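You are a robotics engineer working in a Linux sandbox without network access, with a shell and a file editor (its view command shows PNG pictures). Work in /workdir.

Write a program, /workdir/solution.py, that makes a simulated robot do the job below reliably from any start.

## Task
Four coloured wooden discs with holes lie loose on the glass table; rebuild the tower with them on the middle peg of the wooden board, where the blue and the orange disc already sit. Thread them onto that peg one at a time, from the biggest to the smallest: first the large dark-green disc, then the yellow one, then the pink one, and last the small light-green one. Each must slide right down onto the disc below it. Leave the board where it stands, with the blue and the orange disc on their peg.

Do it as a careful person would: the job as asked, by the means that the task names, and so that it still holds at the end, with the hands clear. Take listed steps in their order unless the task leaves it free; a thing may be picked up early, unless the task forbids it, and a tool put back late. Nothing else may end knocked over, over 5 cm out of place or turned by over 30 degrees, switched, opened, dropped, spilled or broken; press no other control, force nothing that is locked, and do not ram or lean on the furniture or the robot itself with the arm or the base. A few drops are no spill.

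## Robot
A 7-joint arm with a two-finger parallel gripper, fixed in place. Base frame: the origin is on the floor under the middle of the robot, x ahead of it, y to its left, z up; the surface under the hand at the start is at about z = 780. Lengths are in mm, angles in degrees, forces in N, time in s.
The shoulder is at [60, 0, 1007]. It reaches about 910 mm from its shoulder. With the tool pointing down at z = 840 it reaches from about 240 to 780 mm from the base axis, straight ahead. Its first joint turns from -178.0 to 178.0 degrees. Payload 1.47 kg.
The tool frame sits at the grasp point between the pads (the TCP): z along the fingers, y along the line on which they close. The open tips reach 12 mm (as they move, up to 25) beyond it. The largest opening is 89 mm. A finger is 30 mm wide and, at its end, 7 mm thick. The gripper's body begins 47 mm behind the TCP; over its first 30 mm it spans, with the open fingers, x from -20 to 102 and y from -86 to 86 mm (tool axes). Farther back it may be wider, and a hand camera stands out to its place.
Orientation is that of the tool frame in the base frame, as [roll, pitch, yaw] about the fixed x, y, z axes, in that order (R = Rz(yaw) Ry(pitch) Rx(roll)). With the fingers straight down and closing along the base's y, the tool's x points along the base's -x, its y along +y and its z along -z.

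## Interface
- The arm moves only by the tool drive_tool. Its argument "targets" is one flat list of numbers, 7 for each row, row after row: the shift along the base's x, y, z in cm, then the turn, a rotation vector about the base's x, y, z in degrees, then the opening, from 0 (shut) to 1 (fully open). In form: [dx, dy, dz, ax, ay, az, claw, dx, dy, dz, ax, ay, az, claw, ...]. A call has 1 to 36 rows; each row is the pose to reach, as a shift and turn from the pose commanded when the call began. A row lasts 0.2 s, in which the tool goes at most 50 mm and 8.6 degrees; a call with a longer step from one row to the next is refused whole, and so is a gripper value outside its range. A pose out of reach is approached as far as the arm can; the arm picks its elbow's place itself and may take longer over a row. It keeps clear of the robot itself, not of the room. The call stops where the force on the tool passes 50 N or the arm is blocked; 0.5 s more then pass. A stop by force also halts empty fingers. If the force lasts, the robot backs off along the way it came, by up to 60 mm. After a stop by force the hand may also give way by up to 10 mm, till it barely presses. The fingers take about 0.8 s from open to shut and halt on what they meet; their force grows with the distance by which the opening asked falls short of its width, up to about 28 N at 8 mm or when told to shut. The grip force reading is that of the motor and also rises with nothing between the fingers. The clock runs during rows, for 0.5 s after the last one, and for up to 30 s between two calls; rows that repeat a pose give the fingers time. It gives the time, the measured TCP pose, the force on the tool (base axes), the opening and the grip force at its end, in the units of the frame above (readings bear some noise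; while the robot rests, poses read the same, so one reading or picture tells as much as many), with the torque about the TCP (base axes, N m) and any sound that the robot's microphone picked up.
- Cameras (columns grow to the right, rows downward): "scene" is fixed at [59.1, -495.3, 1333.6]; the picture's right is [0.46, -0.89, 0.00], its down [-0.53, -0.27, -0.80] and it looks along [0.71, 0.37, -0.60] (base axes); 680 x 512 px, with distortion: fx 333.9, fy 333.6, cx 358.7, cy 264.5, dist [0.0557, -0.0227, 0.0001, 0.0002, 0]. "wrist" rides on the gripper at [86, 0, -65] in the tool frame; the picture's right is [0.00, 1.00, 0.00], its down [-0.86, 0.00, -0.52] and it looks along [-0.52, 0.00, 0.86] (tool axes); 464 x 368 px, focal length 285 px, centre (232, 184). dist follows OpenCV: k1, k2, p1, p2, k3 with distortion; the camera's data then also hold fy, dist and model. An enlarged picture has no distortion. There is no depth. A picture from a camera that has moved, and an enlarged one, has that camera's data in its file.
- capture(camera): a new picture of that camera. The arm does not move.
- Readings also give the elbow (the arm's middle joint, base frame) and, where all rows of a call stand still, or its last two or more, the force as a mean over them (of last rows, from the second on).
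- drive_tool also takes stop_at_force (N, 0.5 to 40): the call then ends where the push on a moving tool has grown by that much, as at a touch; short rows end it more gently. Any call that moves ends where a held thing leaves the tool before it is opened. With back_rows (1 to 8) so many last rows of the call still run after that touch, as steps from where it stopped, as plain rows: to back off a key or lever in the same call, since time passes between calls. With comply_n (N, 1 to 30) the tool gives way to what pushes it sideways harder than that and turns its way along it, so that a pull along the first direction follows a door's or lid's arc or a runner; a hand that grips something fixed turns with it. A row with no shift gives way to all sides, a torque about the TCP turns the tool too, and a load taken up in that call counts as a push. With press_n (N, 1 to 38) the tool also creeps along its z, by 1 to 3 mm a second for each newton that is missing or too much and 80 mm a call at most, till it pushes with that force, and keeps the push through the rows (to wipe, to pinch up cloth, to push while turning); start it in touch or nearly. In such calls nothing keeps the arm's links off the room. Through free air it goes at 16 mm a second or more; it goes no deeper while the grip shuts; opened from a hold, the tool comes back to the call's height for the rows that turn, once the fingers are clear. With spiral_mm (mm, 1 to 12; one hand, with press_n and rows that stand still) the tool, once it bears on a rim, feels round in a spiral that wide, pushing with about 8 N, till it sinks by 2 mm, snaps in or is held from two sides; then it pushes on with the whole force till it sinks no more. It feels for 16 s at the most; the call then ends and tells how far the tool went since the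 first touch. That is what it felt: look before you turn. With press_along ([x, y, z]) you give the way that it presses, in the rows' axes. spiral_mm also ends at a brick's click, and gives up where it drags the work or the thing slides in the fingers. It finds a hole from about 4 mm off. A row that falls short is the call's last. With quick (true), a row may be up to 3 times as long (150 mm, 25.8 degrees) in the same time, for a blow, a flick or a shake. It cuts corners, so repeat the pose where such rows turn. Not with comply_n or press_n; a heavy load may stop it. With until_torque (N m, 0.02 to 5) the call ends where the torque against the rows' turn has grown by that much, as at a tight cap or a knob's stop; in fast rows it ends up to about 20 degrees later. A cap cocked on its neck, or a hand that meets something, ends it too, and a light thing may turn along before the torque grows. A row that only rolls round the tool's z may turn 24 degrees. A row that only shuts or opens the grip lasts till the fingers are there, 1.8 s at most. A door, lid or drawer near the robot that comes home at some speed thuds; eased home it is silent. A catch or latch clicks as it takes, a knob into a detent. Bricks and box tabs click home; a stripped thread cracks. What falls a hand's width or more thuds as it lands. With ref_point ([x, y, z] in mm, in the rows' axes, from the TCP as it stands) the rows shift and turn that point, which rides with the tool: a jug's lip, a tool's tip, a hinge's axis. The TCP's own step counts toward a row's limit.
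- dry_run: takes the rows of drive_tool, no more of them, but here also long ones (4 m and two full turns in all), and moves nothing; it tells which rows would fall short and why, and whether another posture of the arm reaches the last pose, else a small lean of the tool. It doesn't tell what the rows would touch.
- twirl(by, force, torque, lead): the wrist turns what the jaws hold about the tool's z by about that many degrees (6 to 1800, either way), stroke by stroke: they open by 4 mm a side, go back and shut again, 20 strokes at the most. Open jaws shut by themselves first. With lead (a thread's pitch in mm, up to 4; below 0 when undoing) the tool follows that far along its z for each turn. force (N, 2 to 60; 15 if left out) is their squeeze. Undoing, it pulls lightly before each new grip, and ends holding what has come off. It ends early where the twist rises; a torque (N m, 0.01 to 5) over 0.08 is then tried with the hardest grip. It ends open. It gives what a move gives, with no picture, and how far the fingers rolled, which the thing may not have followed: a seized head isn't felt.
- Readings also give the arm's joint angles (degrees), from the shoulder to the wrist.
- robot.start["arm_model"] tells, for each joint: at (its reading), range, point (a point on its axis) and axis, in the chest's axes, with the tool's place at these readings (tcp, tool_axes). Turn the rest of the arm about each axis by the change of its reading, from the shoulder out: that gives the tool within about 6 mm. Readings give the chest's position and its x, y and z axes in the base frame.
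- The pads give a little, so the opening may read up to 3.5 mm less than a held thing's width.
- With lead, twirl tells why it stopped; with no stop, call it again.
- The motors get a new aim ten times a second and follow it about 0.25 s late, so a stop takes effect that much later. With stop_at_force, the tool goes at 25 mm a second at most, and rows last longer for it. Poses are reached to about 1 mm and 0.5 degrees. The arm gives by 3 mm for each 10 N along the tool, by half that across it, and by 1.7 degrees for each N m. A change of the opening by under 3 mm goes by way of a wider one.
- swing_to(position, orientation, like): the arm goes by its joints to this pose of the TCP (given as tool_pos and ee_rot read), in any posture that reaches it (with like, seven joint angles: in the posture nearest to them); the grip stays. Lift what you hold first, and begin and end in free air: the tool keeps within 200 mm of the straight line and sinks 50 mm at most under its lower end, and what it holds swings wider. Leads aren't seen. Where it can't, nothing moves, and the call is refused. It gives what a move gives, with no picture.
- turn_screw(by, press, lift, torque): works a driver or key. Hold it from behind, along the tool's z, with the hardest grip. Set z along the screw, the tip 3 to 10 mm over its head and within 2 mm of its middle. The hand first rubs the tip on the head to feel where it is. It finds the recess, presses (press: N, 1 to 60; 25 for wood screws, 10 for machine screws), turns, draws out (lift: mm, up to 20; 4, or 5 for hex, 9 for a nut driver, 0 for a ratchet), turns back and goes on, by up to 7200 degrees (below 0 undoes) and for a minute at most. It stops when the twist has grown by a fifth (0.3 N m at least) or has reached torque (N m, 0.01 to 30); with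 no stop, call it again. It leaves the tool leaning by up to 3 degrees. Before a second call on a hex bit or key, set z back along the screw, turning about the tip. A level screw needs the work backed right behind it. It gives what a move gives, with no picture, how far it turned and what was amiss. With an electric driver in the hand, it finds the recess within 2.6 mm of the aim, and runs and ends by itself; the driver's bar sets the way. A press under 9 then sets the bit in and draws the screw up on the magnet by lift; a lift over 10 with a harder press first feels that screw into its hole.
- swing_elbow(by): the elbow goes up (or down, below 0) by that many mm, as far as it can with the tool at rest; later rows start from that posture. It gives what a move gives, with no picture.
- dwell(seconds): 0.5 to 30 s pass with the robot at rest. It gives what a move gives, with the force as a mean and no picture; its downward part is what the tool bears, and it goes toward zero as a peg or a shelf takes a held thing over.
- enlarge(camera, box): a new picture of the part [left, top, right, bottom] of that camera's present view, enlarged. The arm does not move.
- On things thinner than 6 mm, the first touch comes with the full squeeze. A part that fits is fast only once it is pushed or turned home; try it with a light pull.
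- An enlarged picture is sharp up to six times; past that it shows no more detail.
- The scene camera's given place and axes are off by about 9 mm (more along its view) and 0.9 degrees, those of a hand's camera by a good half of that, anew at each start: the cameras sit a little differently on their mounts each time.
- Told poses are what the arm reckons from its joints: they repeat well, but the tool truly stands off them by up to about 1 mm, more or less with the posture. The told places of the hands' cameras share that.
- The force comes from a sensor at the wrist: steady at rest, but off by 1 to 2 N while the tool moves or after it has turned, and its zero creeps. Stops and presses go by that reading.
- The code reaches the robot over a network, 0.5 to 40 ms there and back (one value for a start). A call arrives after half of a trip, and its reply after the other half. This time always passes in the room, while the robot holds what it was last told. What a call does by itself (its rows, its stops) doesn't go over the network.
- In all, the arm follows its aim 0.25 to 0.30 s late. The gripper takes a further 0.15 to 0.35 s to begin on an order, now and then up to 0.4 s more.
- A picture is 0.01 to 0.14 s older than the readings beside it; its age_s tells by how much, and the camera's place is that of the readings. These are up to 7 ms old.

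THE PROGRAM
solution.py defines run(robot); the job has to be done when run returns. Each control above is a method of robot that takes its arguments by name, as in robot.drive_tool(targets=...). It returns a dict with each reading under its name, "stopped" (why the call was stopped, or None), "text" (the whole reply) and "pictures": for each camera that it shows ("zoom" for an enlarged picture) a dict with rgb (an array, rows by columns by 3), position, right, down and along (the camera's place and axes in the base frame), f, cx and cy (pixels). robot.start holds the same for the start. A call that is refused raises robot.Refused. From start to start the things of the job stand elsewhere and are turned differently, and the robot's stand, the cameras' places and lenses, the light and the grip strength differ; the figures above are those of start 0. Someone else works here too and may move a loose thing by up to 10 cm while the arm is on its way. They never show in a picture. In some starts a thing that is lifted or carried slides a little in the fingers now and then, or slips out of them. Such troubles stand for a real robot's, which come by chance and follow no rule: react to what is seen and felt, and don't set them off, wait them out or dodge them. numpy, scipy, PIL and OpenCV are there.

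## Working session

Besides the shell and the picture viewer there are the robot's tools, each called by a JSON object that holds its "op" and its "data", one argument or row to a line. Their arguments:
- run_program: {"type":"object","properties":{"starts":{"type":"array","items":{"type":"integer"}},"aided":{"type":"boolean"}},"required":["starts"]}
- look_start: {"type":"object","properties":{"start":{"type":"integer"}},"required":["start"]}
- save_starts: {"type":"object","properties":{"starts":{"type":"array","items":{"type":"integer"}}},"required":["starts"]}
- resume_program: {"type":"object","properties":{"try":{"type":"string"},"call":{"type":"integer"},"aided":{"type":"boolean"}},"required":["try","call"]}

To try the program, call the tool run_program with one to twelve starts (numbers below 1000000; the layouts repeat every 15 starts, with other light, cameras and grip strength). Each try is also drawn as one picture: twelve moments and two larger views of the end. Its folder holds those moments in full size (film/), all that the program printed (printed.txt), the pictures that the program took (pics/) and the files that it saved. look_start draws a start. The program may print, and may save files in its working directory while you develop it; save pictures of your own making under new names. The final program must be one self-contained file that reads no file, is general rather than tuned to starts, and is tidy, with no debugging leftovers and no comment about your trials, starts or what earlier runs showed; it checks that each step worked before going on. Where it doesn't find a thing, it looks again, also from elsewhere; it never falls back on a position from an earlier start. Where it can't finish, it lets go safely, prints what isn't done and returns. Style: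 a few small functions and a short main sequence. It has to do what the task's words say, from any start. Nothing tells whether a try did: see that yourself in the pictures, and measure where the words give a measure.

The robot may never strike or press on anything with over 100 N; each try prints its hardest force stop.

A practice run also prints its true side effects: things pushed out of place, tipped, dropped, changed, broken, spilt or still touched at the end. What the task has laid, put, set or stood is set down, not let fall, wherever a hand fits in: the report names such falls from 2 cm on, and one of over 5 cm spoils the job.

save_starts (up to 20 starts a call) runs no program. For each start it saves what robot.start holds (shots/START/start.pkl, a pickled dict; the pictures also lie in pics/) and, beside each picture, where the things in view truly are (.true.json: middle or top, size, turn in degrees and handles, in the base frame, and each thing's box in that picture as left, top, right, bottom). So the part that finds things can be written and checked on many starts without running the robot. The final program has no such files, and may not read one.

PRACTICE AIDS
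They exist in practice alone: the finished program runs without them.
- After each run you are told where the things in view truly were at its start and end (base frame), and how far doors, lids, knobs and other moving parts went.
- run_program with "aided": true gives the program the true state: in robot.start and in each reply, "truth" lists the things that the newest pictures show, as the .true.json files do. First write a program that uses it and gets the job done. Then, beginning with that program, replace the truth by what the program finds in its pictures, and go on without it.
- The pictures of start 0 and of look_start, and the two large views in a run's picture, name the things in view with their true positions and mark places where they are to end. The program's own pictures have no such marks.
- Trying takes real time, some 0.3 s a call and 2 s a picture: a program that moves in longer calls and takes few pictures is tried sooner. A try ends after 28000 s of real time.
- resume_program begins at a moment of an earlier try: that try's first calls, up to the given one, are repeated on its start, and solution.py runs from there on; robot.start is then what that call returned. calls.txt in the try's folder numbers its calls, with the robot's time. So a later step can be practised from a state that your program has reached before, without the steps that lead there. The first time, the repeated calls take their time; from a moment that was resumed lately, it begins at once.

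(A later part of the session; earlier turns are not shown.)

```bash
cd /workdir && cat core.py
```

```text
"""Rebuild the tower of discs on the middle peg of the board.

The hand leans back by TILT throughout. Its camera then looks straight down, and the peg passes
in front of the gripper's body, so that each disc can be led all the way down before it is let go.
Lengths are in mm and angles in degrees; an azimuth is the compass direction the fingers point in.
"""
from collections import namedtuple

import cv2
import numpy as np
from scipy.ndimage import map_coordinates
from scipy.optimize import least_squares
from scipy.spatial.transform import Rotation

Disc = namedtuple("Disc", "name diameter hue hue_span saturation")
Ring = namedtuple("Ring", "centre scale cover hue")

ORANGE = Disc("orange", 52.8, 16, 13, 0.5)
LOOSE = [Disc("dark-green", 48.3, 113, 30, 0.33), Disc("yellow", 43.6, 57, 15, 0.35),
         Disc("pink", 39.1, 351, 18, 0.3), Disc("light-green", 34.1, 87, 25, 0.27)]
THICK = 15.3
WOOD_HUE = 33
BOARD_HALF_LENGTH, BOARD_HALF_WIDTH, BOARD_HEIGHT = 100, 40, 12.3
PEG_RADIUS, PEG_SPACING, PEG_HEIGHT = 5.1, 67.5, 145
TABLE_ABOUT = 780

UP = np.array([0.0, 0.0, 1.0])
SHOULDER = np.array([60.0, 0.0, 1007.0])
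CAMERA = np.array([86.0, 0.0, -65.0])
CAMERA_AXES = np.array([[0, 1, 0], [-0.856, 0, -0.517], [-0.517, 0, 0.856]]).T
FULL_GAP = 89
SLACK = 18      # how much wider than a disc the fingers stand as they come down round it
TILT = 35
TRAVEL = 198    # height of the TCP over the table at which hand and disc clear the pegs


class Trouble(Exception):
    """A step has not worked."""


def heading(azimuth):
    angle = np.radians(azimuth)
    return np.stack([np.cos(angle), np.sin(angle), 0 * angle], axis=-1)


SPOKES = heading(np.arange(0, 360, 5.0))


def bearing(point):
    return np.degrees(np.arctan2(point[1] - SHOULDER[1], point[0] - SHOULDER[0]))


def at_height(point, z):
    return np.array([point[0], point[1], z])


def apart(a, b):
    """Level distance between points."""
    return np.linalg.norm((a - b)[..., :2], axis=-1)


def attitude(azimuth, tilt=TILT):
    return Rotation.from_euler("xyz", [180, -tilt, azimuth], degrees=True)


def fingertip(gap):
    """How far the tips reach beyond the TCP: the fingers swing on links."""
    return np.sqrt(55 ** 2 - (gap / 2 - 9) ** 2) - 30


def grip_point(disc):
    """Where a held disc's centre belongs, in the tool frame."""
    return np.array([-10.3, 0, fingertip(disc.diameter) - 4.7])


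# ---------------------------------------------------------------- seeing

class View:
    """A wrist picture, with the camera's place corrected by its mounting error."""

    def __init__(self, picture, mount):
        axes = np.column_stack([picture[key] for key in ("right", "down", "along")])
        self.eye = picture["position"] + axes @ mount[:3]
        self.axes = axes @ Rotation.from_rotvec(mount[3:], degrees=True).as_matrix()
        self.focal, self.middle = picture["f"], np.array([picture["cx"], picture["cy"]]) - 0.5
        smooth = cv2.GaussianBlur(picture["rgb"].astype(np.float32) / 255, (0, 0), 0.8)
        self.hue, self.saturation, self.value = cv2.split(cv2.cvtColor(smooth, cv2.COLOR_RGB2HSV))
        self.chroma = self.saturation * self.value

    def pixels(self, points):
        local = (points - self.eye) @ self.axes
        return self.focal * local[..., :2] / local[..., 2:] + self.middle

    def on_level(self, pixels, z):
        rays = np.insert((pixels - self.middle) / self.focal, 2, 1, axis=-1) @ self.axes.T
        return self.eye + rays * (z - self.eye[2]) / rays[..., 2:]

    def sample(self, layer, points):
        return map_coordinates(layer, np.moveaxis(self.pixels(points), -1, 0)[::-1], order=1, mode="nearest")

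    def hue_gap(self, hue):
        return np.abs((self.hue - hue + 180) % 360 - 180)

    def tint(self, hue):
        """How strongly each pixel shows that hue."""
        return self.chroma * np.clip(1 - (self.hue_gap(hue) / 28) ** 4, 0, 1)

    def hue_of(self, disc, centre, radius):
        """The hue that the disc has in this light."""
        body = centre + 0.72 * radius * SPOKES
        return disc.hue + np.median(self.sample((self.hue - disc.hue + 180) % 360 - 180, body))

    def outlines(self, disc):
        mask = (self.hue_gap(disc.hue) < disc.hue_span) & (self.saturation > disc.saturation) & (self.chroma > 0.05)
        mask = cv2.morphologyEx(mask.astype(np.uint8), cv2.MORPH_OPEN, np.ones((3, 3), np.uint8))
        contours, _ = cv2.findContours(mask, cv2.RETR_EXTERNAL, cv2.CHAIN_APPROX_NONE)
        return [contour[:, 0] for contour in contours if len(contour) >= 30]


def rough_circle(points, disc):
    """The circle (x, y, radius) of about the disc's size that most of the points lie on, or None."""
    flat = points[:, :2] @ [1, 1j]
    a, b, c = flat[np.random.default_rng(0).integers(len(flat), size=(3, 1000))]
    with np.errstate(all="ignore"):
        ratio = (c - a) / (b - a)
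        centres = a + (b - a) * (ratio - abs(ratio) ** 2) / (2j * ratio.imag)
        radii = abs(a - centres)
        votes = (abs(abs(flat[:, None] - centres) - radii) < 1).sum(0) * (abs(2 * radii / disc.diameter - 1.05) < 0.35)
    best = votes.argmax()
    return [centres[best].real, centres[best].imag, radii[best]] if votes[best] >= 15 else None


def fit_ring(view, disc, z, circle):
    """Refine a circle on the edge of the disc's colour; cover is the share of its rim that shows."""
    drop = view.eye[2] - z
    grain = drop / view.focal
    middle = at_height(circle, z)
    hue = view.hue_of(disc, middle, circle[2])
    reach = circle[2] + np.linspace(-1, 1, 61) * (1.5 + 2.5 * grain)
    profiles = view.sample(view.tint(hue), middle + SPOKES[:, None] * reach[:, None])
    sharp = profiles[:, -1] < 0.6 * profiles[:, 0] - 0.01
    falls = np.clip(profiles[:, :-4] - profiles[:, 4:], 1e-6, None) ** 4
    rim = middle + SPOKES * (falls @ reach[2:-2] / falls.sum(1))[:, None]
    bulge = THICK / 2 * (np.hypot(1, ((rim - view.eye) * SPOKES).sum(1) / drop) - 1)
    for loss in ("soft_l1", "cauchy"):
        fit = least_squares(lambda c: sharp * (apart(rim, c) - bulge - c[2]), circle,
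                            loss=loss, f_scale=0.15 + 0.4 * grain)
        circle = fit.x
    cover = np.mean(sharp & (np.abs(fit.fun) < 0.5 + 0.3 * grain))
    return Ring(at_height(circle, z), 2 * circle[2] / disc.diameter, cover, hue)


def is_disc(view, disc, ring):
    """Round, of the right size and hue, and with a hole."""
    body, hole = ring.centre + SPOKES * 0.36 * ring.scale * disc.diameter, ring.centre + SPOKES * 3
    tint = view.tint(ring.hue)
    return (ring.cover > 0.45 and 0.8 < ring.scale < 1.2 and abs(ring.hue - disc.hue) < 0.8 * disc.hue_span
            and np.percentile(view.sample(tint, hole), 25) < 0.75 * np.median(view.sample(tint, body)))


def find_disc(view, disc, z):
    """The centre of the disc, expected near height z and ranged by its apparent size; or None."""
    circles = [rough_circle(view.on_level(outline, z), disc) for outline in view.outlines(disc)]
    rings = [fit_ring(view, disc, z, circle) for circle in circles if circle]
    ring = max((ring for ring in rings if is_disc(view, disc, ring)), key=lambda ring: ring.cover, default=None)
    return ring and view.eye + (ring.centre - view.eye) / ring.scale


def find_peg_tip(view, disc, centre, z):
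    """The tip at height z, as the largest round patch of wood in front of the top disc; or None."""
    rim = view.pixels(centre + SPOKES * 0.47 * disc.diameter)
    inside = cv2.fillConvexPoly(np.zeros(view.hue.shape, np.uint8), rim.astype(np.int32), 1) > 0
    colour = view.saturation * np.exp(1j * np.radians(view.hue - view.hue_of(disc, centre, disc.diameter / 2)))
    unlike_disc = abs(colour - np.median(view.saturation[inside])) > 0.2
    wood = inside & unlike_disc & (view.value > 0.4 * np.median(view.value[inside]))
    wood = cv2.morphologyEx(wood.astype(np.uint8), cv2.MORPH_CLOSE, np.ones((5, 5), np.uint8))
    _, radius, _, pixel = cv2.minMaxLoc(cv2.GaussianBlur(cv2.distanceTransform(wood, cv2.DIST_L2, 0), (0, 0), 1))
    widest = z - PEG_RADIUS
    if abs(radius * (view.eye[2] - widest) / view.focal - PEG_RADIUS) > 1:
        return None
    return at_height(view.on_level(np.array(pixel), widest), z)


def find_board_azimuth(view, tip):
    """The direction square to the row of pegs, away from the robot, seen from over the middle tip."""
    azimuths = np.arange(0, 180, 0.5)
    sides = heading(azimuths + 90)[:, None] * np.array([[-PEG_SPACING], [PEG_SPACING]])
    shafts = tip + sides[:, :, None] - UP * np.arange(5, 105, 5.0)[:, None]
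    score = view.sample(view.chroma * (view.hue_gap(WOOD_HUE) < 15), shafts).mean((1, 2))
    weight = np.clip(score - 0.8 * score.max(), 0, None)
    azimuth = np.degrees(np.angle(weight @ np.exp(2j * np.radians(azimuths)))) / 2
    return bearing(tip) + (azimuth - bearing(tip) + 90) % 180 - 90


def find_clutter(view, disc, centre):
    """Points on coloured things round the disc, such as other discs and wires."""
    coloured = (view.saturation > 0.35) & (view.chroma > 0.2) & (view.hue_gap(WOOD_HUE - 5) > 18)
    points = view.on_level(2 * np.argwhere(coloured[::2, ::2])[:, ::-1], centre[2] + THICK / 2)
    distance = apart(points, centre)
    return points[(distance > disc.diameter / 2 + 5) & (distance < 120)]


def fit_mount(views, centres):
    """The camera's mounting error and the true place of one disc that was sighted from many poses."""
    seen = np.array([(centre - view.eye) @ view.axes for view, centre in zip(views, centres)])

    def misfit(x):
        due = np.array([(x[6:9] - view.eye) @ view.axes - x[:3] for view in views])
        due = due @ Rotation.from_rotvec(x[3:6], degrees=True).as_matrix()
        across = (due - seen * due[:, 2:] / seen[:, 2:])[:, :2]
        return np.r_[across.ravel() / 0.4, due[:, 2] - seen[:, 2] * x[9],
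                     x[:3] / [5, 5, 8], x[3:6] / 0.5, (x[9] - 1) / 0.005]

    fit = least_squares(misfit, np.r_[np.zeros(6), centres[0], 1], loss="soft_l1")
    if np.sqrt(np.mean(fit.fun ** 2)) > 1.5:
        raise Trouble("the sightings of the tower disagree")
    return fit.x[:6], fit.x[6:9]


# ---------------------------------------------------------------- moving

class Arm:
    """The robot, moved by TCP position, azimuth and tilt."""

    def __init__(self, robot):
        self.robot, self.mount, self.opening = robot, np.zeros(6), FULL_GAP
        self.note(robot.start, -np.copysign(180, robot.start["joint angles"][6]))

    def note(self, reply, azimuth_about):
        self.position, self.gap = np.array(reply["tool_pos"]), reply["finger_gap"]
        self.rotation = Rotation.from_euler("xyz", reply["ee_rot"], degrees=True)
        self.azimuth = azimuth_about + (reply["ee_rot"][2] - azimuth_about + 180) % 360 - 180
        self.tilt = -reply["ee_rot"][1]

    def drive(self, position, azimuth, tilt=TILT, step=35, **options):
        """Go along a straight line; tells why the arm stopped early, if it did."""
        shift, turn = position - self.position, np.array([azimuth - self.azimuth, tilt - self.tilt])
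        count = int(np.clip(np.ceil(max(np.linalg.norm(shift) / step, np.linalg.norm(turn) / 6)), 1, 36))
        rows = []
        for part in np.arange(1, count + 1) / count:
            rotation = attitude(*(part * turn + [self.azimuth, self.tilt])) * self.rotation.inv()
            rows += [*(part * shift / 10), *rotation.as_rotvec(degrees=True), self.opening / FULL_GAP]
        reply = self.robot.drive_tool(targets=[float(number) for number in rows], **options)
        self.note(reply, azimuth - turn[0] / 2)
        return reply["stopped"]

    def go(self, position, azimuth, tilt=TILT, **options):
        """Like drive, for a pose that has to be reached."""
        for _ in range(3):
            stopped = self.drive(position, azimuth, tilt, **options)
            if stopped:
                raise Trouble(stopped)
            if np.linalg.norm(self.position - position) < 3 and abs(self.azimuth - azimuth) < 3:
                return
        raise Trouble("a pose is out of reach")

    def put_camera(self, eye, azimuth, tilt=TILT):
        self.go(eye - attitude(azimuth, tilt).apply(CAMERA), azimuth, tilt)

    def grip(self, opening):
        self.opening = opening
        self.note(self.robot.drive_tool(targets=[0] * 6 + [opening / FULL_GAP]), self.azimuth)

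    def wait(self, seconds):
        self.note(self.robot.dwell(seconds=seconds), self.azimuth)

    def holds(self, disc):
        return self.opening == 0 and -4 < self.gap - disc.diameter < 3

    def look(self):
        return View(self.robot.capture(camera="wrist")["pictures"]["wrist"], self.mount)

    def look_at(self, point, span):
        """An enlarged picture that shows span mm round the point."""
        lens = self.robot.start["pictures"]["wrist"]
        size = np.array(lens["rgb"].shape[1::-1])
        local = (self.rotation.inv().apply(point - self.position) - CAMERA) @ CAMERA_AXES - self.mount[:3]
        half = size / 2 * np.clip(lens["f"] * span / local[2] / size[1], 1 / 6, 1)
        middle = np.clip(lens["f"] * local[:2] / local[2] + [lens["cx"], lens["cy"]], half, size - half)
        box = [int(round(edge)) for edge in (*(middle - half), *(middle + half))]
        return View(self.robot.enlarge(camera="wrist", box=box)["pictures"]["zoom"], self.mount)


def wrist_centre(position, rotation):
    axis = rotation.apply(UP)
    top = position - 247 * axis
    side = np.cross(axis, np.cross(SHOULDER - top, axis))
    return top + 76 * side / np.linalg.norm(side)


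def hand_clearance(disc, points):
    """Least distance from points in the tool frame to fingers, knuckles, body and camera; below 0 inside."""
    radius, half_gap = disc.diameter / 2, (disc.diameter + SLACK) / 2
    low = np.array([[-15, radius, -30], [-20, 0, -100], [-65, 0, -290], [60, 0, -130]])
    high = np.array([[15, half_gap + 10, 24], [20, half_gap + 42, -25], [45, 60, -75], [115, 40, -50]])
    folded = np.column_stack([points[:, 0], abs(points[:, 1]), points[:, 2]])[:, None]
    outside = np.maximum(low - folded, folded - high)
    return (np.linalg.norm(outside.clip(0), axis=2) + outside.max(2).clip(None, 0)).min()


def grasp_merit(disc, centre, azimuth, obstacles):
    """High for an approach that leaves room round hand and forearm and is in easy reach."""
    rotation = attitude(azimuth)
    position = centre - rotation.apply(grip_point(disc))
    hand = hand_clearance(disc, rotation.inv().apply(obstacles - position))
    wrist, lifted = wrist_centre(position, rotation), wrist_centre(position + 170 * UP, rotation)
    forearm = np.linspace(wrist, wrist - 200 * heading(bearing(wrist)) + 50 * UP, 6)
    arm = np.linalg.norm(obstacles[:, None] - forearm, axis=2).min()
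    cramped, stretched = 300 - np.linalg.norm(wrist - SHOULDER), np.linalg.norm(lifted - SHOULDER) - 590
    return (min(hand, 30) + 3 * min(hand, 8) + 0.4 * min(arm, 150) - 0.3 * max(cramped, 0) - max(cramped - 70, 0)
            - 0.5 * max(stretched, 0) - 0.05 * abs(azimuth - bearing(centre)) - 0.02 * abs(azimuth))


def retried(step, tries):
    """Run step(attempt) until it works."""
    for attempt in range(tries - 1):
        try:
            return step(attempt)
        except Trouble as trouble:
            print(f"Trying again: {trouble}")
    return step(tries - 1)


# ---------------------------------------------------------------- the job

class Job:
    def __init__(self, robot):
        self.arm = Arm(robot)
        self.table = TABLE_ABOUT
        self.places = {}          # where each disc was last seen
        self.tower = [ORANGE]     # the discs above the blue one
        self.tip = None           # top of the middle peg
        self.azimuth = None       # square to the row of pegs
        self.free_spot = None     # centre and azimuth of the last grasp on the bare table
        self.blocked = []         # centre and azimuth of grasps that have failed

    def seat(self, index):
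        """Height of the centre of that disc of the tower."""
        return self.table + BOARD_HEIGHT + (index + 1.5) * THICK

    def rise(self):
        arm = self.arm
        if arm.position[2] < self.table + TRAVEL - 5:
            arm.go(at_height(arm.position, self.table + TRAVEL), arm.azimuth, arm.tilt, step=25)

    def search(self, disc, z):
        """Look down on the table from one place after another, nearest first, until the disc shows."""
        arm = self.arm
        eyes = [at_height(SHOULDER + reach * heading(angle), self.table + height)
                for reach, height in ((460, 450), (640, 380)) for angle in (15, -20, 50, -50, 80)]
        for eye in sorted(eyes, key=lambda eye: apart(eye, self.places.get(disc, eyes[0]))):
            arm.drive(eye - attitude(bearing(eye), 31).apply(CAMERA), bearing(eye), 31)
            view = arm.look()
            levels = {other: self.table + THICK / 2 for other in LOOSE if other not in self.tower} | {disc: z}
            found = {other: find_disc(view, other, level) for other, level in levels.items()}
            self.places |= {other: view.on_level(view.pixels(centre), levels[other])
                            for other, centre in found.items() if centre is not None}
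            if found[disc] is not None:
                return self.places[disc]
        raise Trouble(f"the {disc.name} disc is nowhere to be seen")

    def calibrate(self, attempt):
        """Sight the orange disc from several poses to learn how the camera sits and how high the table is."""
        arm, views, centres = self.arm, [], []
        centre = self.search(ORANGE, self.seat(0))
        ahead = bearing(centre) - 15 + 10 * attempt
        for angle, offset, height, turn, tilt in ((90, 150, 400, 0, TILT), (-90, 150, 400, 0, TILT),
                                                  (0, 0, 275, -70, TILT), (0, 0, 275, 0, TILT), (0, 0, 275, 90, TILT),
                                                  (45, 85, 245, 45, 0), (-35, 85, 245, -35, 0)):
            arm.put_camera(centre + offset * heading(ahead + angle) + height * UP, ahead + turn, tilt)
            view = arm.look_at(centre, 110)
            seen = find_disc(view, ORANGE, centre[2])
            if seen is not None:
                views.append(view)
                centres.append(seen)
                centre = np.mean(centres, axis=0)
        if len(views) < 6:
            raise Trouble("the orange disc was sighted too seldom")
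        arm.mount, self.places[ORANGE] = fit_mount(views, centres)
        self.table += self.places[ORANGE][2] - self.seat(0)
        self.tip, self.azimuth = at_height(self.places[ORANGE], self.table + PEG_HEIGHT), ahead

    def sight_peg(self):
        """Bring the camera over the middle peg and measure its tip and the line of the pegs."""
        arm, top, z = self.arm, self.tower[-1], self.seat(len(self.tower) - 1)
        for back in (12, 12, 8, 16, 12):
            eye = self.tip - back * heading(self.azimuth)
            arm.go(at_height(eye - attitude(self.azimuth).apply(CAMERA), self.table + TRAVEL), self.azimuth, step=25)
            view = arm.look_at(at_height(self.tip, z), 90)
            centre = find_disc(view, top, z)
            if centre is None:
                self.tip = at_height(self.search(top, z), self.tip[2])
                continue
            tip = find_peg_tip(view, top, centre, self.tip[2])
            if tip is not None and apart(tip, self.tip) < 5 and apart(tip, centre) < 5:
                self.tip, self.azimuth = tip, find_board_azimuth(arm.look(), tip)
                return
            self.tip = at_height(centre, self.tip[2])
        raise Trouble("the tip of the middle peg does not show")

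    def board_points(self):
        """Points on the board, its pegs and the tower."""
        across, along = heading(self.azimuth), heading(self.azimuth + 90)
        spokes, foot = heading(np.arange(0, 360, 20.0)), at_height(self.tip, self.table + BOARD_HEIGHT)
        plate = [foot + a * BOARD_HALF_LENGTH * along + b * BOARD_HALF_WIDTH * across
                 for a in np.linspace(-1, 1, 26) for b in np.linspace(-1, 1, 11)]
        pegs = [point + side * PEG_SPACING * along + PEG_RADIUS * spokes[::3]
                for side in (-1, 0, 1) for point in np.linspace(foot, self.tip, 14)]
        discs = [at_height(foot, self.seat(index)) + (disc.diameter / 2 + 3) * spokes
                 for index, disc in enumerate([ORANGE] + self.tower, -1)]
        return np.vstack(plate + pegs + discs)

    def choose_azimuth(self, disc, centre, clutter):
        obstacles = np.vstack([self.board_points(), clutter])
        obstacles = obstacles[obstacles[:, 2] > centre[2] - 4]
        failed = [azimuth for place, azimuth in self.blocked if apart(place, centre) < 10]
        return max(bearing(centre) + np.arange(-135, 136, 7.5),
                   key=lambda azimuth: grasp_merit(disc, centre, azimuth, obstacles)
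                   - sum(max(0, 40 - abs(azimuth - other)) for other in failed))

    def hover(self, disc):
        """Bring the open hand high over the disc, turned for the best grasp; gives its centre and that azimuth."""
        arm, z = self.arm, self.table + THICK / 2
        centre, clutter = self.places.get(disc), np.empty((0, 3))
        arm.opening = disc.diameter + SLACK
        for look in range(6):
            if centre is None:
                centre = self.search(disc, z)
            azimuth = self.choose_azimuth(disc, centre, clutter)
            arm.go(at_height(centre - attitude(azimuth).apply(grip_point(disc)), self.table + TRAVEL), azimuth)
            view, expected = arm.look(), centre
            centre = find_disc(view, disc, z)
            if centre is not None:
                centre = find_disc(arm.look_at(centre, disc.diameter + 30), disc, centre[2])
            if centre is not None:
                self.places[disc], clutter = centre, find_clutter(view, disc, centre)
                well_turned = abs(self.choose_azimuth(disc, centre, clutter) - azimuth) < 10 or look > 1
                if apart(centre, expected) < 10 and well_turned:
                    return centre, azimuth
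        raise Trouble(f"the {disc.name} disc cannot be made out from above")

    def pick(self, disc):
        """Lower the fingers round the disc until they touch what it lies on, then grip it."""
        arm = self.arm
        centre, azimuth = self.hover(disc)
        if apart(centre, self.tip) < 10:
            raise Trouble(f"the {disc.name} disc is on the peg, but not right down")
        offset = attitude(azimuth).apply(grip_point(disc))
        self.blocked.append((centre, azimuth))
        arm.go(at_height(centre - offset, self.table + TRAVEL - 10), azimuth)
        arm.go(centre - offset + 22 * UP, azimuth, step=5, stop_at_force=6)
        expected, centre = centre, find_disc(arm.look_at(centre, disc.diameter + 25), disc, centre[2])
        if centre is None or np.linalg.norm(centre - expected) > 6:
            raise Trouble(f"the {disc.name} disc is no longer under the hand")
        arm.go(centre - offset + 3 * UP, azimuth, step=4, stop_at_force=4)
        touched = arm.drive(centre - offset - 7 * UP, azimuth, step=1.5, stop_at_force=3)
        advance = (fingertip(disc.diameter) - fingertip(arm.gap)) * np.cos(np.radians(TILT))
        arm.go(at_height(centre - offset, arm.position[2] + advance + 0.6) if touched else centre - offset, azimuth)
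        arm.grip(0)
        if not arm.holds(disc):
            raise Trouble(f"the fingers missed the {disc.name} disc")
        self.blocked.pop()
        if centre[2] > self.table + THICK / 2 + 3 and self.free_spot and apart(centre, self.free_spot[0]) > 20:
            raise Trouble(f"the {disc.name} disc did not lie flat on the table and needs a new grip")
        self.free_spot = centre, azimuth
        self.rise()

    def held_offset(self, disc):
        """From the TCP to the centre of the held disc, once the hand is square to the board."""
        arm = self.arm
        expected = arm.position + arm.rotation.apply(grip_point(disc))
        centre = find_disc(arm.look_at(expected, disc.diameter + 20), disc, expected[2]) if arm.holds(disc) else None
        if centre is None or np.linalg.norm(centre - expected) > 7:
            raise Trouble(f"the {disc.name} disc does not sit well in the fingers")
        return (attitude(self.azimuth) * arm.rotation.inv()).apply(centre - arm.position)

    def thread(self, disc):
        """Centre the hole over the peg and lead the disc down until it rests on the tower."""
        arm = self.arm
        self.sight_peg()
        offset = self.held_offset(disc)
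        for _ in range(4):
            arm.go(self.tip - offset + 15 * UP, self.azimuth, step=15)
            offset = self.held_offset(disc)
            if apart(arm.position + offset, self.tip) < 1.2:
                break
        arm.go(self.tip - offset - 15 * UP, self.azimuth, step=2, stop_at_force=4)
        seated = at_height(self.tip, self.seat(len(self.tower))) - offset
        for force in (3, 8, 15):
            if arm.holds(disc) and arm.position[2] > seated[2] + 10:
                arm.drive(seated + 6 * UP, self.azimuth, step=5, stop_at_force=force + 2)
            if arm.holds(disc) and seated[2] + 4 < arm.position[2] <= seated[2] + 10:
                arm.drive(seated - 4 * UP, self.azimuth, step=1.5, stop_at_force=force)
        arm.grip(disc.diameter + 12)
        arm.go(arm.position - 60 * arm.rotation.apply(UP), self.azimuth, step=20)
        self.rise()

    def is_seated(self, disc):
        """Whether the disc shows on the peg, right on top of the tower."""
        seat = at_height(self.tip, self.seat(len(self.tower)))
        self.arm.go(at_height(seat - 45 * heading(self.azimuth), self.table + TRAVEL), self.azimuth)
        centre = find_disc(self.arm.look_at(seat, 90), disc, seat[2])
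        return centre is not None and apart(centre, seat) < 7 and abs(centre[2] - seat[2]) < 0.75 * THICK

    def lay_down(self, disc):
        """Carry the held disc to the free spot and lower it until it touches the table."""
        arm, (centre, azimuth) = self.arm, self.free_spot
        position = centre - attitude(azimuth).apply(grip_point(disc))
        if apart(arm.position, position) > 10:
            self.rise()
            arm.go(at_height(position, self.table + TRAVEL), azimuth, step=25)
        if not arm.drive(position + 15 * UP, azimuth, step=5, stop_at_force=5):
            arm.drive(position - 5 * UP, azimuth, step=1.5, stop_at_force=3)
        self.places[disc] = centre

    def clear_hand(self, disc):
        """Get back to an open, empty hand at travel height."""
        arm = self.arm
        arm.wait(1)
        if arm.opening == 0:
            held = arm.position + arm.rotation.apply(grip_point(disc))
            on_peg = apart(held, self.tip) < 10 and held[2] < self.tip[2] - THICK
            if arm.gap > 5 and not on_peg:
                self.lay_down(disc)
            arm.grip(disc.diameter + 12)
        self.rise()

    def stack(self, disc, attempt):
        if attempt:
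            retried(lambda _: self.clear_hand(disc), 2)
        if not (attempt and self.is_seated(disc)):
            self.pick(disc)
            self.thread(disc)
            if not self.is_seated(disc):
                raise Trouble(f"the {disc.name} disc does not show on top of the tower")
        self.tower.append(disc)


def run(robot):
    job, disc = Job(robot), LOOSE[0]
    try:
        job.rise()
        retried(job.calibrate, 3)
        job.sight_peg()
        for disc in LOOSE:
            retried(lambda attempt: job.stack(disc, attempt), 8)
        job.arm.go(job.arm.position + 80 * UP, job.azimuth)
        print("The tower is rebuilt.")
    except (Trouble, robot.Refused) as trouble:
        left = ", ".join(other.name for other in LOOSE if other not in job.tower)
        print(f"Stopped: {trouble}. Discs not on the tower: {left or 'none'}.")
        try:
            retried(lambda _: job.clear_hand(disc), 2)
        except (Trouble, robot.Refused) as further:
            print(f"The hand could not be cleared: {further}")
```

```bash
cd /workdir && cat harness.py inj_tilt.py ed.py lp.py aug.py; ls; ls runs | tail -30
```

```text
# ---- practice harness
import pickle as _pk
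_run = run
def dbg(*a):
    with open('dbg.txt','a') as f: print(*a,file=f)
class _Spy:
    def __init__(s, r): s.r=r; s.start=r.start; s.Refused=r.Refused; s.n=0; s.T={}; s.hook=None
    def __getattr__(s, name):
        def call(**kw):
            if s.hook: kw=s.hook(name,kw) or kw
            o=getattr(s.r,name)(**kw); s.n+=1
            for t in o.get('truth',[]): s.T[t['name']]=t
            if 'tool_pos' in o: dbg('M',s.n,o['t'],o['tool_pos'],round(o['ee_rot'][2]),o['force'],o['finger_gap'],'J',*[round(j) for j in o['joint angles']],'|',(o['stopped'] or '')[:70],*[l for l in o['text'].split('\n') if 'sound' in l or 'heard' in l])
            return o
        return call
def _wrap(name,spy):
    f=globals()[name]
    def g(*a):
        r=f(*a); dbg('V',spy.n,name,*[x.name for x in a if isinstance(x,Disc)],None if r is None else np.round(np.hstack(r) if isinstance(r,tuple) else r,2).tolist()); return r
    globals()[name]=g
def run(robot):
    spy=_Spy(robot)
    for n in ('find_disc','find_peg_tip','find_board_azimuth','fit_mount'): _wrap(n,spy)
    if 'inject' in globals(): inject(spy)
    _run(spy)

def inject(spy):
    # practice only: grasp with a different lean, so that the disc sits tilted in the fingers
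    base=attitude; offs={'dark-green':14,'yellow':-14,'pink':-22,'light-green':20}
    grip=Arm.grip; st={}
    pick=Job.pick
    def p(self,disc): st['d']=disc; st['job']=self; return pick(self,disc)
    Job.pick=p
    def g(self,opening):
        if opening==0 and st['d'].name in offs:
            d=st['d']; t=TILT+offs.pop(d.name); c=self.position+self.rotation.apply(grip_point(d)); az=self.azimuth
            self.go(c+.5*UP-attitude(az,t).apply(grip_point(d)),az,t); grip(self,0); self.go(self.position+40*UP,az,t); self.go(self.position,az)
        else: grip(self,opening)
    Arm.grip=g
    def hook(name,kw):
        if name=='drive_tool' and 'job' in st and st['job'].arm.opening<70 and apart(st['job'].arm.position,st['job'].tip)<15:
            o=spy.r.capture(camera='wrist'); spy.n+=1; T={t['name']:t for t in o['truth']}
            n={'dark-green':'large green','light-green':'small green'}.get(st['d'].name,st['d'].name)+' disc'
            dbg('T',n,T[n]['centre'],T[n]['tilt'],'board',T['wooden peg board']['centre'],T['wooden peg board']['tilt'])
    spy.hook=hook
s=open('/workdir/core.py').read()
def rep(a,b):
    global s
    assert s.count(a)==1,(a,s.count(a)); s=s.replace(a,b); open('/workdir/core.py','w').write(s)
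def between(a,b,new):
    i=s.index(a); j=s.index(b,i); rep(s[i:j],new)
import json,glob,cv2,numpy as np
def load(run,n):
    ns=[int(l.split()[0]) for l in open(f'/workdir/runs/{run}/calls.txt') if 'capture' in l or 'enlarge' in l]
    f=sorted(glob.glob(f'/workdir/runs/{run}/pics/*.png'))[2:][ns.index(n)]; p=json.load(open(f[:-4]+'.json'))
    p={k:(np.array(v) if isinstance(v,list) else v) for k,v in p.items()}; p['rgb']=cv2.imread(f)[...,::-1].copy(); return p
def mount(run):
    return np.array(eval([l for l in open(f'/workdir/runs/{run}/dbg.txt') if 'fit_mount' in l][-1].split('fit_mount')[1])[:6])
def why(items,cols=4,w=320):
    import core as C; from mont import mont
    ims=[]
    for run,n,d,z in items:
        d=([C.ORANGE]+C.LOOSE)[d]
        p=load(run,n); v=C.View(p,mount(run)); im=p['rgb'].copy()
        for o in v.outlines(d):
            cv2.polylines(im,[o],True,(0,255,255)); c=C.rough_circle(v.on_level(o,z),d)
            if c:
                r=C.fit_ring(v,d,z,c); sp=C.heading(np.arange(0,360,15.))
                if r.cover>.2: print(run,n,r.centre.round(1),round(r.scale,3),round(r.cover,2),C.is_disc(v,d,r),[round(float(np.median(v.sample(l,r.centre+.36*d.diameter*sp))),2) for l in (v.hue,v.saturation,v.value)])
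                for q in v.pixels(r.centre+sp*r.scale*d.diameter/2): cv2.circle(im,tuple(int(x) for x in q),2,(255,0,255),-1)
        ims.append(im)
    mont(ims,'/workdir/m.png',cols=cols,w=w,h=int(w*368/464),tags=[f'{i[0]} {i[1]}' for i in items])
from core import *
import core,pickle,glob,collections,sys
from multiprocessing import Pool
cv2.setNumThreads(1)
np.set_printoptions(precision=2,suppress=True,linewidth=170)
N=dict(zip(['large green disc','yellow disc','pink disc','small green disc'],LOOSE)); N['orange disc']=ORANGE
M=pickle.load(open('M.pkl','rb')); K=float(sys.argv[1])
def one(f):
    L=pickle.load(open(f,'rb')); s=int(f.split('start')[1].split('/')[0]); rng=np.random.default_rng(s); out=[]
    for i,(tag,pic,now,T) in enumerate(L):
        k=tag.split()[0]; n=tag[len(k)+1:] or 'orange disc'
        if k not in('survey','cal','hover','hoverz','low','near','over','pegh'): continue
        g=np.exp(K*rng.uniform(-.06,.06,3)+K*rng.uniform(-.35,.2)); im=pic['rgb']*g
        if K: im=cv2.GaussianBlur(im,(0,0),rng.uniform(.1,1.0))+rng.normal(0,rng.uniform(0,4),im.shape)
        v=View(dict(pic,rgb=im.clip(0,255).astype(np.uint8)),M[s])
        if k=='pegh': n=list(N)[list(N).index(n)-1]
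        for n in (list(N) if k=='survey' else [n]):
            c=np.array(T[n]['centre']); e=find_disc(v,N[n],c[2]); u=v.pixels(c)
            if e is None:
                if k!='survey' or (20<u[0]<444 and 20<u[1]<225): out.append(('bad',(s,i,k,n[:11],'miss',g.round(2))))
                continue
            if k=='survey' and apart(e,c)>45: out.append(('bad',(s,i,k,n[:11],'false',(e-T['middle peg']['top']).round(),g.round(2)))); continue
            out.append(((k,n),[apart(e,c),e[2]-c[2]]))
            if k=='pegh':
                t=find_peg_tip(v,N[n],e,925)
                out.append(('bad',(s,i,'tip',n,g.round(2))) if t is None else (('tip',n),[apart(t,np.array(T['middle peg']['top'])),0]))
    return out
S=collections.defaultdict(list)
for o in Pool(2).map(one,sorted(glob.glob('runs/00[45]_*/log.pkl'))):
    for k,v in o: S[k].append(v)
B=S.pop('bad',[]); print(len(B),'bad')
for b in B[:25]: print(*b)
for kk in sorted({k[0] for k in S}):
    print(kk,*[f"| {k[1][:7]} xy<{np.array(S[k])[:,0].max():.1f} z {np.array(S[k])[:,1].min():.1f}..{np.array(S[k])[:,1].max():.1f}" for k in sorted(S) if k[0]==kk])
M.pkl
aided.py
aug.py
col.py
core.py
ed.py
ev.py
fk.py
harness.py
hs.py
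inj_tilt.py
lp.py
m.png
m_scene_a.png
m_scene_b.png
m_wrist.png
mont.py
pics
runs
shots
solution.py
start0
t1.py
t2.py
t3.py
t4.py
t5.py
vis.py
002_start0
004_start13
004_start3
004_start7
005_start15
005_start16
005_start17
005_start19
005_start20
005_start21
005_start23
005_start24
005_start25
005_start26
005_start27
005_start29
006_start103
006_start107
006_start112
006_start117
007_start112
007_start128
```

View /workdir/start0/pics/000_scene.png

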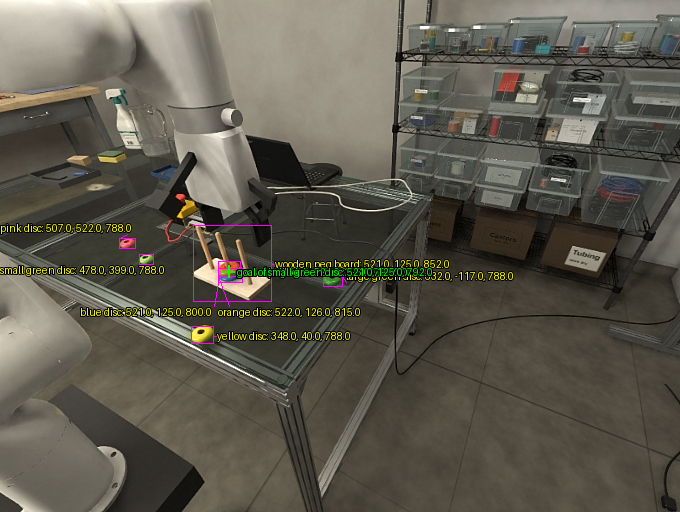

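```bash
cd /workdir && export OMP_NUM_THREADS=1; time python aug.py 1; cat mont.py; cat runs/006_start103/dbg.txt | cut -c1-150 | sed -n 1,90p
```

```text
1 bad
21 0 survey pink disc false [ 69. 250.  70.] [0.77 0.75 0.76]
cal | orange  xy<2.0 z -2.1..2.4
hover | large g xy<2.0 z -2.2..4.2 | pink di xy<2.4 z 0.6..8.5 | small g xy<1.8 z -2.7..4.2 | yellow  xy<3.0 z -3.4..9.7
hoverz | large g xy<2.1 z -1.0..1.2 | pink di xy<2.1 z -1.2..1.3 | small g xy<1.6 z -1.4..0.6 | yellow  xy<2.1 z -1.8..0.5
low | large g xy<1.8 z -0.9..0.8 | pink di xy<1.9 z -1.6..0.5 | small g xy<1.7 z -1.4..0.3 | yellow  xy<1.9 z -1.1..0.4
near | large g xy<2.1 z -3.2..0.6 | pink di xy<1.8 z -1.5..0.9 | small g xy<1.8 z -1.9..0.4 | yellow  xy<2.1 z -1.4..0.3
over | large g xy<2.2 z -3.5..0.1 | pink di xy<1.9 z -2.3..-0.2 | small g xy<2.3 z -1.8..-0.3 | yellow  xy<2.1 z -1.4..0.8
pegh | large g xy<1.9 z -7.0..-3.1 | orange  xy<2.1 z -2.3..1.1 | pink di xy<2.2 z -4.6..2.8 | yellow  xy<1.7 z 0.2..4.9
survey | large g xy<10.2 z -10.1..20.5 | orange  xy<15.9 z -21.1..19.0 | pink di xy<32.1 z -0.4..45.0 | small g xy<12.1 z -24.7..16.3 | yellow  xy<13.7 z -13.4..24.3
tip | large g xy<1.9 z 0.0..0.0 | orange  xy<2.3 z 0.0..0.0 | pink di xy<2.1 z 0.0..0.0 | yellow  xy<1.8 z 0.0..0.0
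import sys,cv2,numpy as np
def mont(ims,out,cols=4,w=464,h=368,tags=None):
    t=[]
    for i,im in enumerate(ims):
        s=min(w/im.shape[1],h/im.shape[0]); r=cv2.resize(im,None,fx=s,fy=s,interpolation=cv2.INTER_AREA if s<1 else cv2.INTER_CUBIC)
        c=np.zeros((h,w,3),np.uint8); c[:r.shape[0],:r.shape[1]]=r[:h,:w]
        if tags: cv2.putText(c,str(tags[i]),(4,14),0,0.5,(255,255,0),1)
        t.append(c)
    while len(t)%cols: t.append(t[0]*0)
    cv2.imwrite(out,np.vstack([np.hstack(t[i:i+cols]) for i in range(0,len(t),cols)])[...,::-1])
M 1 6.2 [465.3, 108.6, 1130.1] 15 [-1.3, -2.5, 1.8] 88.8 J 17 -34 -1 133 -1 50 1 | 
V 2 find_disc dark-green [574.33, 131.39, 787.87]
V 2 find_disc yellow [378.1, 70.24, 787.95]
V 2 find_disc pink None
V 2 find_disc light-green None
V 2 find_disc orange [472.08, 180.34, 811.61]
M 3 8.2 [417.0, 323.7, 1108.6] 8 [-1.2, -2.2, 1.5] 88.8 J 12 -24 33 126 -10 46 42 | 
V 4 find_disc orange [473.46, 179.19, 818.19]
M 5 10.5 [463.0, 25.7, 1115.2] 9 [-0.7, -2.4, 1.7] 88.8 J 13 -41 -9 142 -5 44 -2 | 
V 6 find_disc orange [473.33, 178.83, 817.86]
M 7 13.5 [457.9, 208.2, 992.1] -61 [-0.8, -1.9, 1.7] 88.8 J -26 2 70 116 -36 77 118 | 
V 8 find_disc orange [476.4, 175.74, 817.61]
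M 9 16.5 [441.2, 172.4, 989.2] 9 [-0.8, -2.2, 1.8] 88.8 J 14 -32 13 156 -10 22 27 | 
V 10 find_disc orange [473.51, 179.22, 817.66]
M 11 20.0 [479.4, 145.9, 990.6] 98 [-1.0, -1.2, 1.4] 88.8 J 87 -27 -75 125 11 60 -91 | 
V 12 find_disc orange [468.54, 176.4, 817.59]
M 13 22.6 [472.1, 177.5, 998.1] 54 [-1.6, -2.0, 1.3] 88.8 J 66 -7 -40 117 -5 68 -27 | 
V 14 find_disc orange [470.73, 179.27, 816.71]
M 15 26.0 [471.8, 178.9, 997.0] -26 [-2.0, -2.1, 1.0] 88.8 J 58 -6 -33 118 -3 68 53 | 
V 16 find_disc orange [476.14, 177.51, 817.13]
V 16 fit_mount [3.92, 1.71, 1.32, 0.01, -0.06, 0.03, 472.41, 175.33, 816.18]
M 17 28.4 [427.8, 168.4, 979.0] 8 [-1.3, -2.2, 1.6] 88.8 J 53 -36 -26 156 -52 32 58 | 
V 18 find_disc orange [472.21, 175.09, 816.53]
V 18 find_peg_tip orange [471.51, 174.62, 925.93]
V 19 find_board_azimuth -2.35
M 20 31.9 [574.7, 128.7, 978.5] 90 [-1.1, -1.4, 1.0] 65.9 J 112 -62 -85 109 -33 64 -57 | 
V 21 find_disc dark-green [573.13, 127.35, 787.19]
V 22 find_disc dark-green [573.42, 127.4, 788.92]
M 23 32.7 [572.9, 126.1, 969.7] 89 [-1.2, -1.4, 1.4] 65.9 J 111 -63 -86 110 -34 63 -57 | 
M 24 38.9 [573.8, 125.1, 830.8] 90 [-0.1, -0.3, -0.1] 65.9 J 114 -69 -101 116 -44 49 -60 | 
V 25 find_disc dark-green [573.77, 126.98, 788.15]
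M 26 40.5 [573.4, 125.4, 812.9] 89 [0.0, 0.1, -0.2] 65.9 J 115 -71 -103 116 -45 48 -60 | 
M 27 42.7 [574.1, 124.8, 804.6] 89 [-0.3, -0.1, 0.7] 65.9 J 116 -71 -104 116 -46 47 -60 | stopped in row 8: the force on the tool changed by as much a
M 28 43.4 [573.5, 125.1, 808.1] 90 [0.0, 0.2, -0.6] 65.9 J 115 -71 -104 116 -46 48 -60 | 
M 29 45.3 [573.7, 125.0, 808.2] 90 [0.0, 0.2, -0.3] 48.9 J 115 -71 -104 116 -46 48 -60 | 
M 30 47.2 [573.5, 124.5, 978.7] 90 [-0.2, -0.2, -0.2] 48.9 J 111 -62 -85 109 -33 64 -57 | 
M 31 51.0 [426.2, 176.4, 978.5] -2 [-0.6, -0.9, 0.6] 48.9 J 50 -31 -17 152 -50 38 71 | 
V 32 find_disc orange [472.21, 175.2, 816.56]
V 32 find_peg_tip orange [471.35, 174.73, 925.93]
V 33 find_board_azimuth -2.12
V 34 find_disc dark-green [427.76, 176.19, 958.22]
M 35 52.4 [470.8, 175.2, 961.0] -2 [-0.5, -0.8, 0.2] 48.9 J 48 -21 -21 148 -53 29 70 | 
V 36 find_disc dark-green [472.51, 174.89, 940.58]
M 37 56.0 [468.9, 175.4, 931.8] -2 [-0.1, 0.4, -0.1] 48.9 J 46 -17 -20 150 -58 25 75 | 
M 38 59.5 [469.4, 174.9, 857.1] -2 [0.6, -0.1, -0.4] 48.9 J 40 -4 -19 148 -81 14 100 | 
M 39 61.4 [470.1, 175.2, 852.0] -2 [-0.2, -0.2, 0.3] 48.9 J 40 -2 -19 148 -83 14 101 | stopped in row 7: the force on the tool changed by as much as w
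M 40 63.1 [470.1, 175.2, 852.0] -2 [-0.1, 0.2, 0.1] 60.8 J 40 -2 -19 148 -83 14 101 | 
M 41 64.2 [435.6, 176.6, 900.7] -2 [0.0, 0.1, -0.1] 60.8 J 43 -18 -16 155 -66 22 86 | 
M 42 65.6 [435.4, 176.5, 979.5] -2 [0.0, -0.5, -0.1] 60.8 J 48 -30 -16 152 -49 36 69 | 
M 43 66.3 [426.9, 176.1, 978.3] -2 [-0.2, 0.2, -0.3] 60.8 J 48 -31 -16 153 -49 36 70 | 
V 44 find_disc dark-green [472.32, 174.82, 828.78]
M 45 71.5 [379.6, 69.0, 979.2] 133 [0.4, 1.5, -1.1] 60.8 J 96 -77 -69 125 -32 96 -83 | 
V 46 find_disc yellow [378.48, 66.58, 786.62]
V 47 find_disc yellow [378.5, 66.47, 788.52]
M 48 72.3 [379.8, 64.9, 969.4] 132 [0.1, 1.6, -1.0] 60.8 J 95 -77 -70 126 -33 96 -84 | 
M 49 78.4 [380.6, 64.3, 831.2] 132 [0.3, 0.1, 0.3] 60.8 J 93 -84 -88 133 -49 85 -88 | 
V 50 find_disc yellow [378.94, 66.42, 788.39]
M 51 80.0 [379.9, 65.0, 812.6] 132 [0.2, -0.1, -0.3] 60.8 J 93 -84 -91 134 -51 84 -89 | 
M 52 82.0 [380.8, 64.7, 805.7] 133 [-0.4, 0.0, 0.5] 60.8 J 94 -84 -92 133 -52 83 -90 | stopped in row 7: the force on the tool changed by as much as w
M 53 82.8 [380.4, 64.7, 808.6] 132 [-0.6, 0.1, 0.1] 60.8 J 94 -84 -91 134 -51 83 -89 | 
M 54 84.6 [380.5, 64.5, 808.7] 132 [0.0, 0.1, 0.3] 44.0 J 93 -84 -91 134 -51 83 -89 | 
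M 55 86.6 [380.7, 64.0, 979.5] 132 [-0.6, 0.3, -0.4] 44.0 J 95 -77 -69 124 -32 97 -84 | 
M 56 91.7 [425.8, 177.3, 978.3] -2 [-0.5, -1.0, 0.9] 42.4 J 47 -31 -14 153 -48 36 69 | 
V 57 find_disc dark-green [472.72, 174.88, 828.86]
V 57 find_peg_tip dark-green [471.99, 174.6, 925.93]
V 58 find_board_azimuth -2.32
V 59 find_disc yellow [426.66, 176.87, 957.26]
M 60 93.2 [471.5, 173.8, 961.5] -2 [-0.7, -1.4, 0.8] 42.4 J 44 -20 -18 148 -50 29 68 | 
V 61 find_disc yellow [472.11, 173.28, 941.38]
M 62 93.9 [471.5, 175.9, 961.1] -2 [-0.7, -0.9, 1.1] 42.4 J 44 -20 -18 148 -51 28 69 | 
V 63 find_disc yellow [472.27, 175.51, 940.74]
M 64 97.5 [471.0, 175.5, 931.9] -2 [-0.4, -0.7, -0.6] 42.4 J 42 -16 -17 149 -56 24 74 | 
M 65 100.5 [471.0, 174.8, 872.8] -2 [0.2, 0.2, -0.2] 42.4 J 36 -6 -15 149 -75 15 93 | 
M 66 102.0 [471.1, 175.2, 869.0] -2 [0.3, -0.5, 0.6] 42.4 J 36 -6 -15 149 -76 15 95 | stopped in row 5: the force on the tool changed by as much as wa
M 67 103.1 [471.0, 175.2, 869.0] -2 [-0.1, -0.1, 0.0] 55.2 J 36 -6 -15 149 -76 15 95 | 
M 68 104.3 [436.3, 175.8, 918.2] -2 [-0.4, -0.1, -0.3] 55.2 J 40 -21 -13 155 -59 25 80 | 
M 69 105.4 [436.9, 176.3, 978.6] -2 [-0.1, 0.0, -0.1] 55.2 J 45 -29 -14 151 -47 35 68 | 
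M 70 106.3 [427.4, 176.1, 979.1] -3 [0.0, 0.0, 0.2] 55.2 J 44 -31 -12 153 -47 36 69 | 
V 71 find_disc yellow [472.06, 175.12, 847.72]
M 72 108.4 [464.6, 108.6, 1130.5] 15 [0.2, -0.5, -0.1] 57.3 J 57 -42 -30 132 -31 57 24 | 
V 73 find_disc light-green None
V 73 find_disc pink None
M 74 110.3 [639.9, 156.1, 1060.7] 15 [-0.1, -0.1, -0.1] 57.3 J 70 4 -56 111 5 36 -3 | 
V 75 find_disc light-green None
V 75 find_disc pink None
M 76 113.1 [330.1, 320.6, 1131.6] 50 [0.7, -0.5, -0.1] 57.3 J 80 -38 -22 132 -23 54 17 | 
V 77 find_disc light-green [331.11, 459.75, 784.49]
V 77 find_disc pink [452.45, 552.8, 790.61]
M 78 115.7 [451.1, 551.0, 978.1] 54 [-0.5, 0.1, 0.0] 57.3 J 82 22 -30 104 24 23 -17 | 
V 79 find_disc pink [452.5, 552.83, 788.44]
real	0m8.619s
user	0m15.535s
sys	0m0.414s
```

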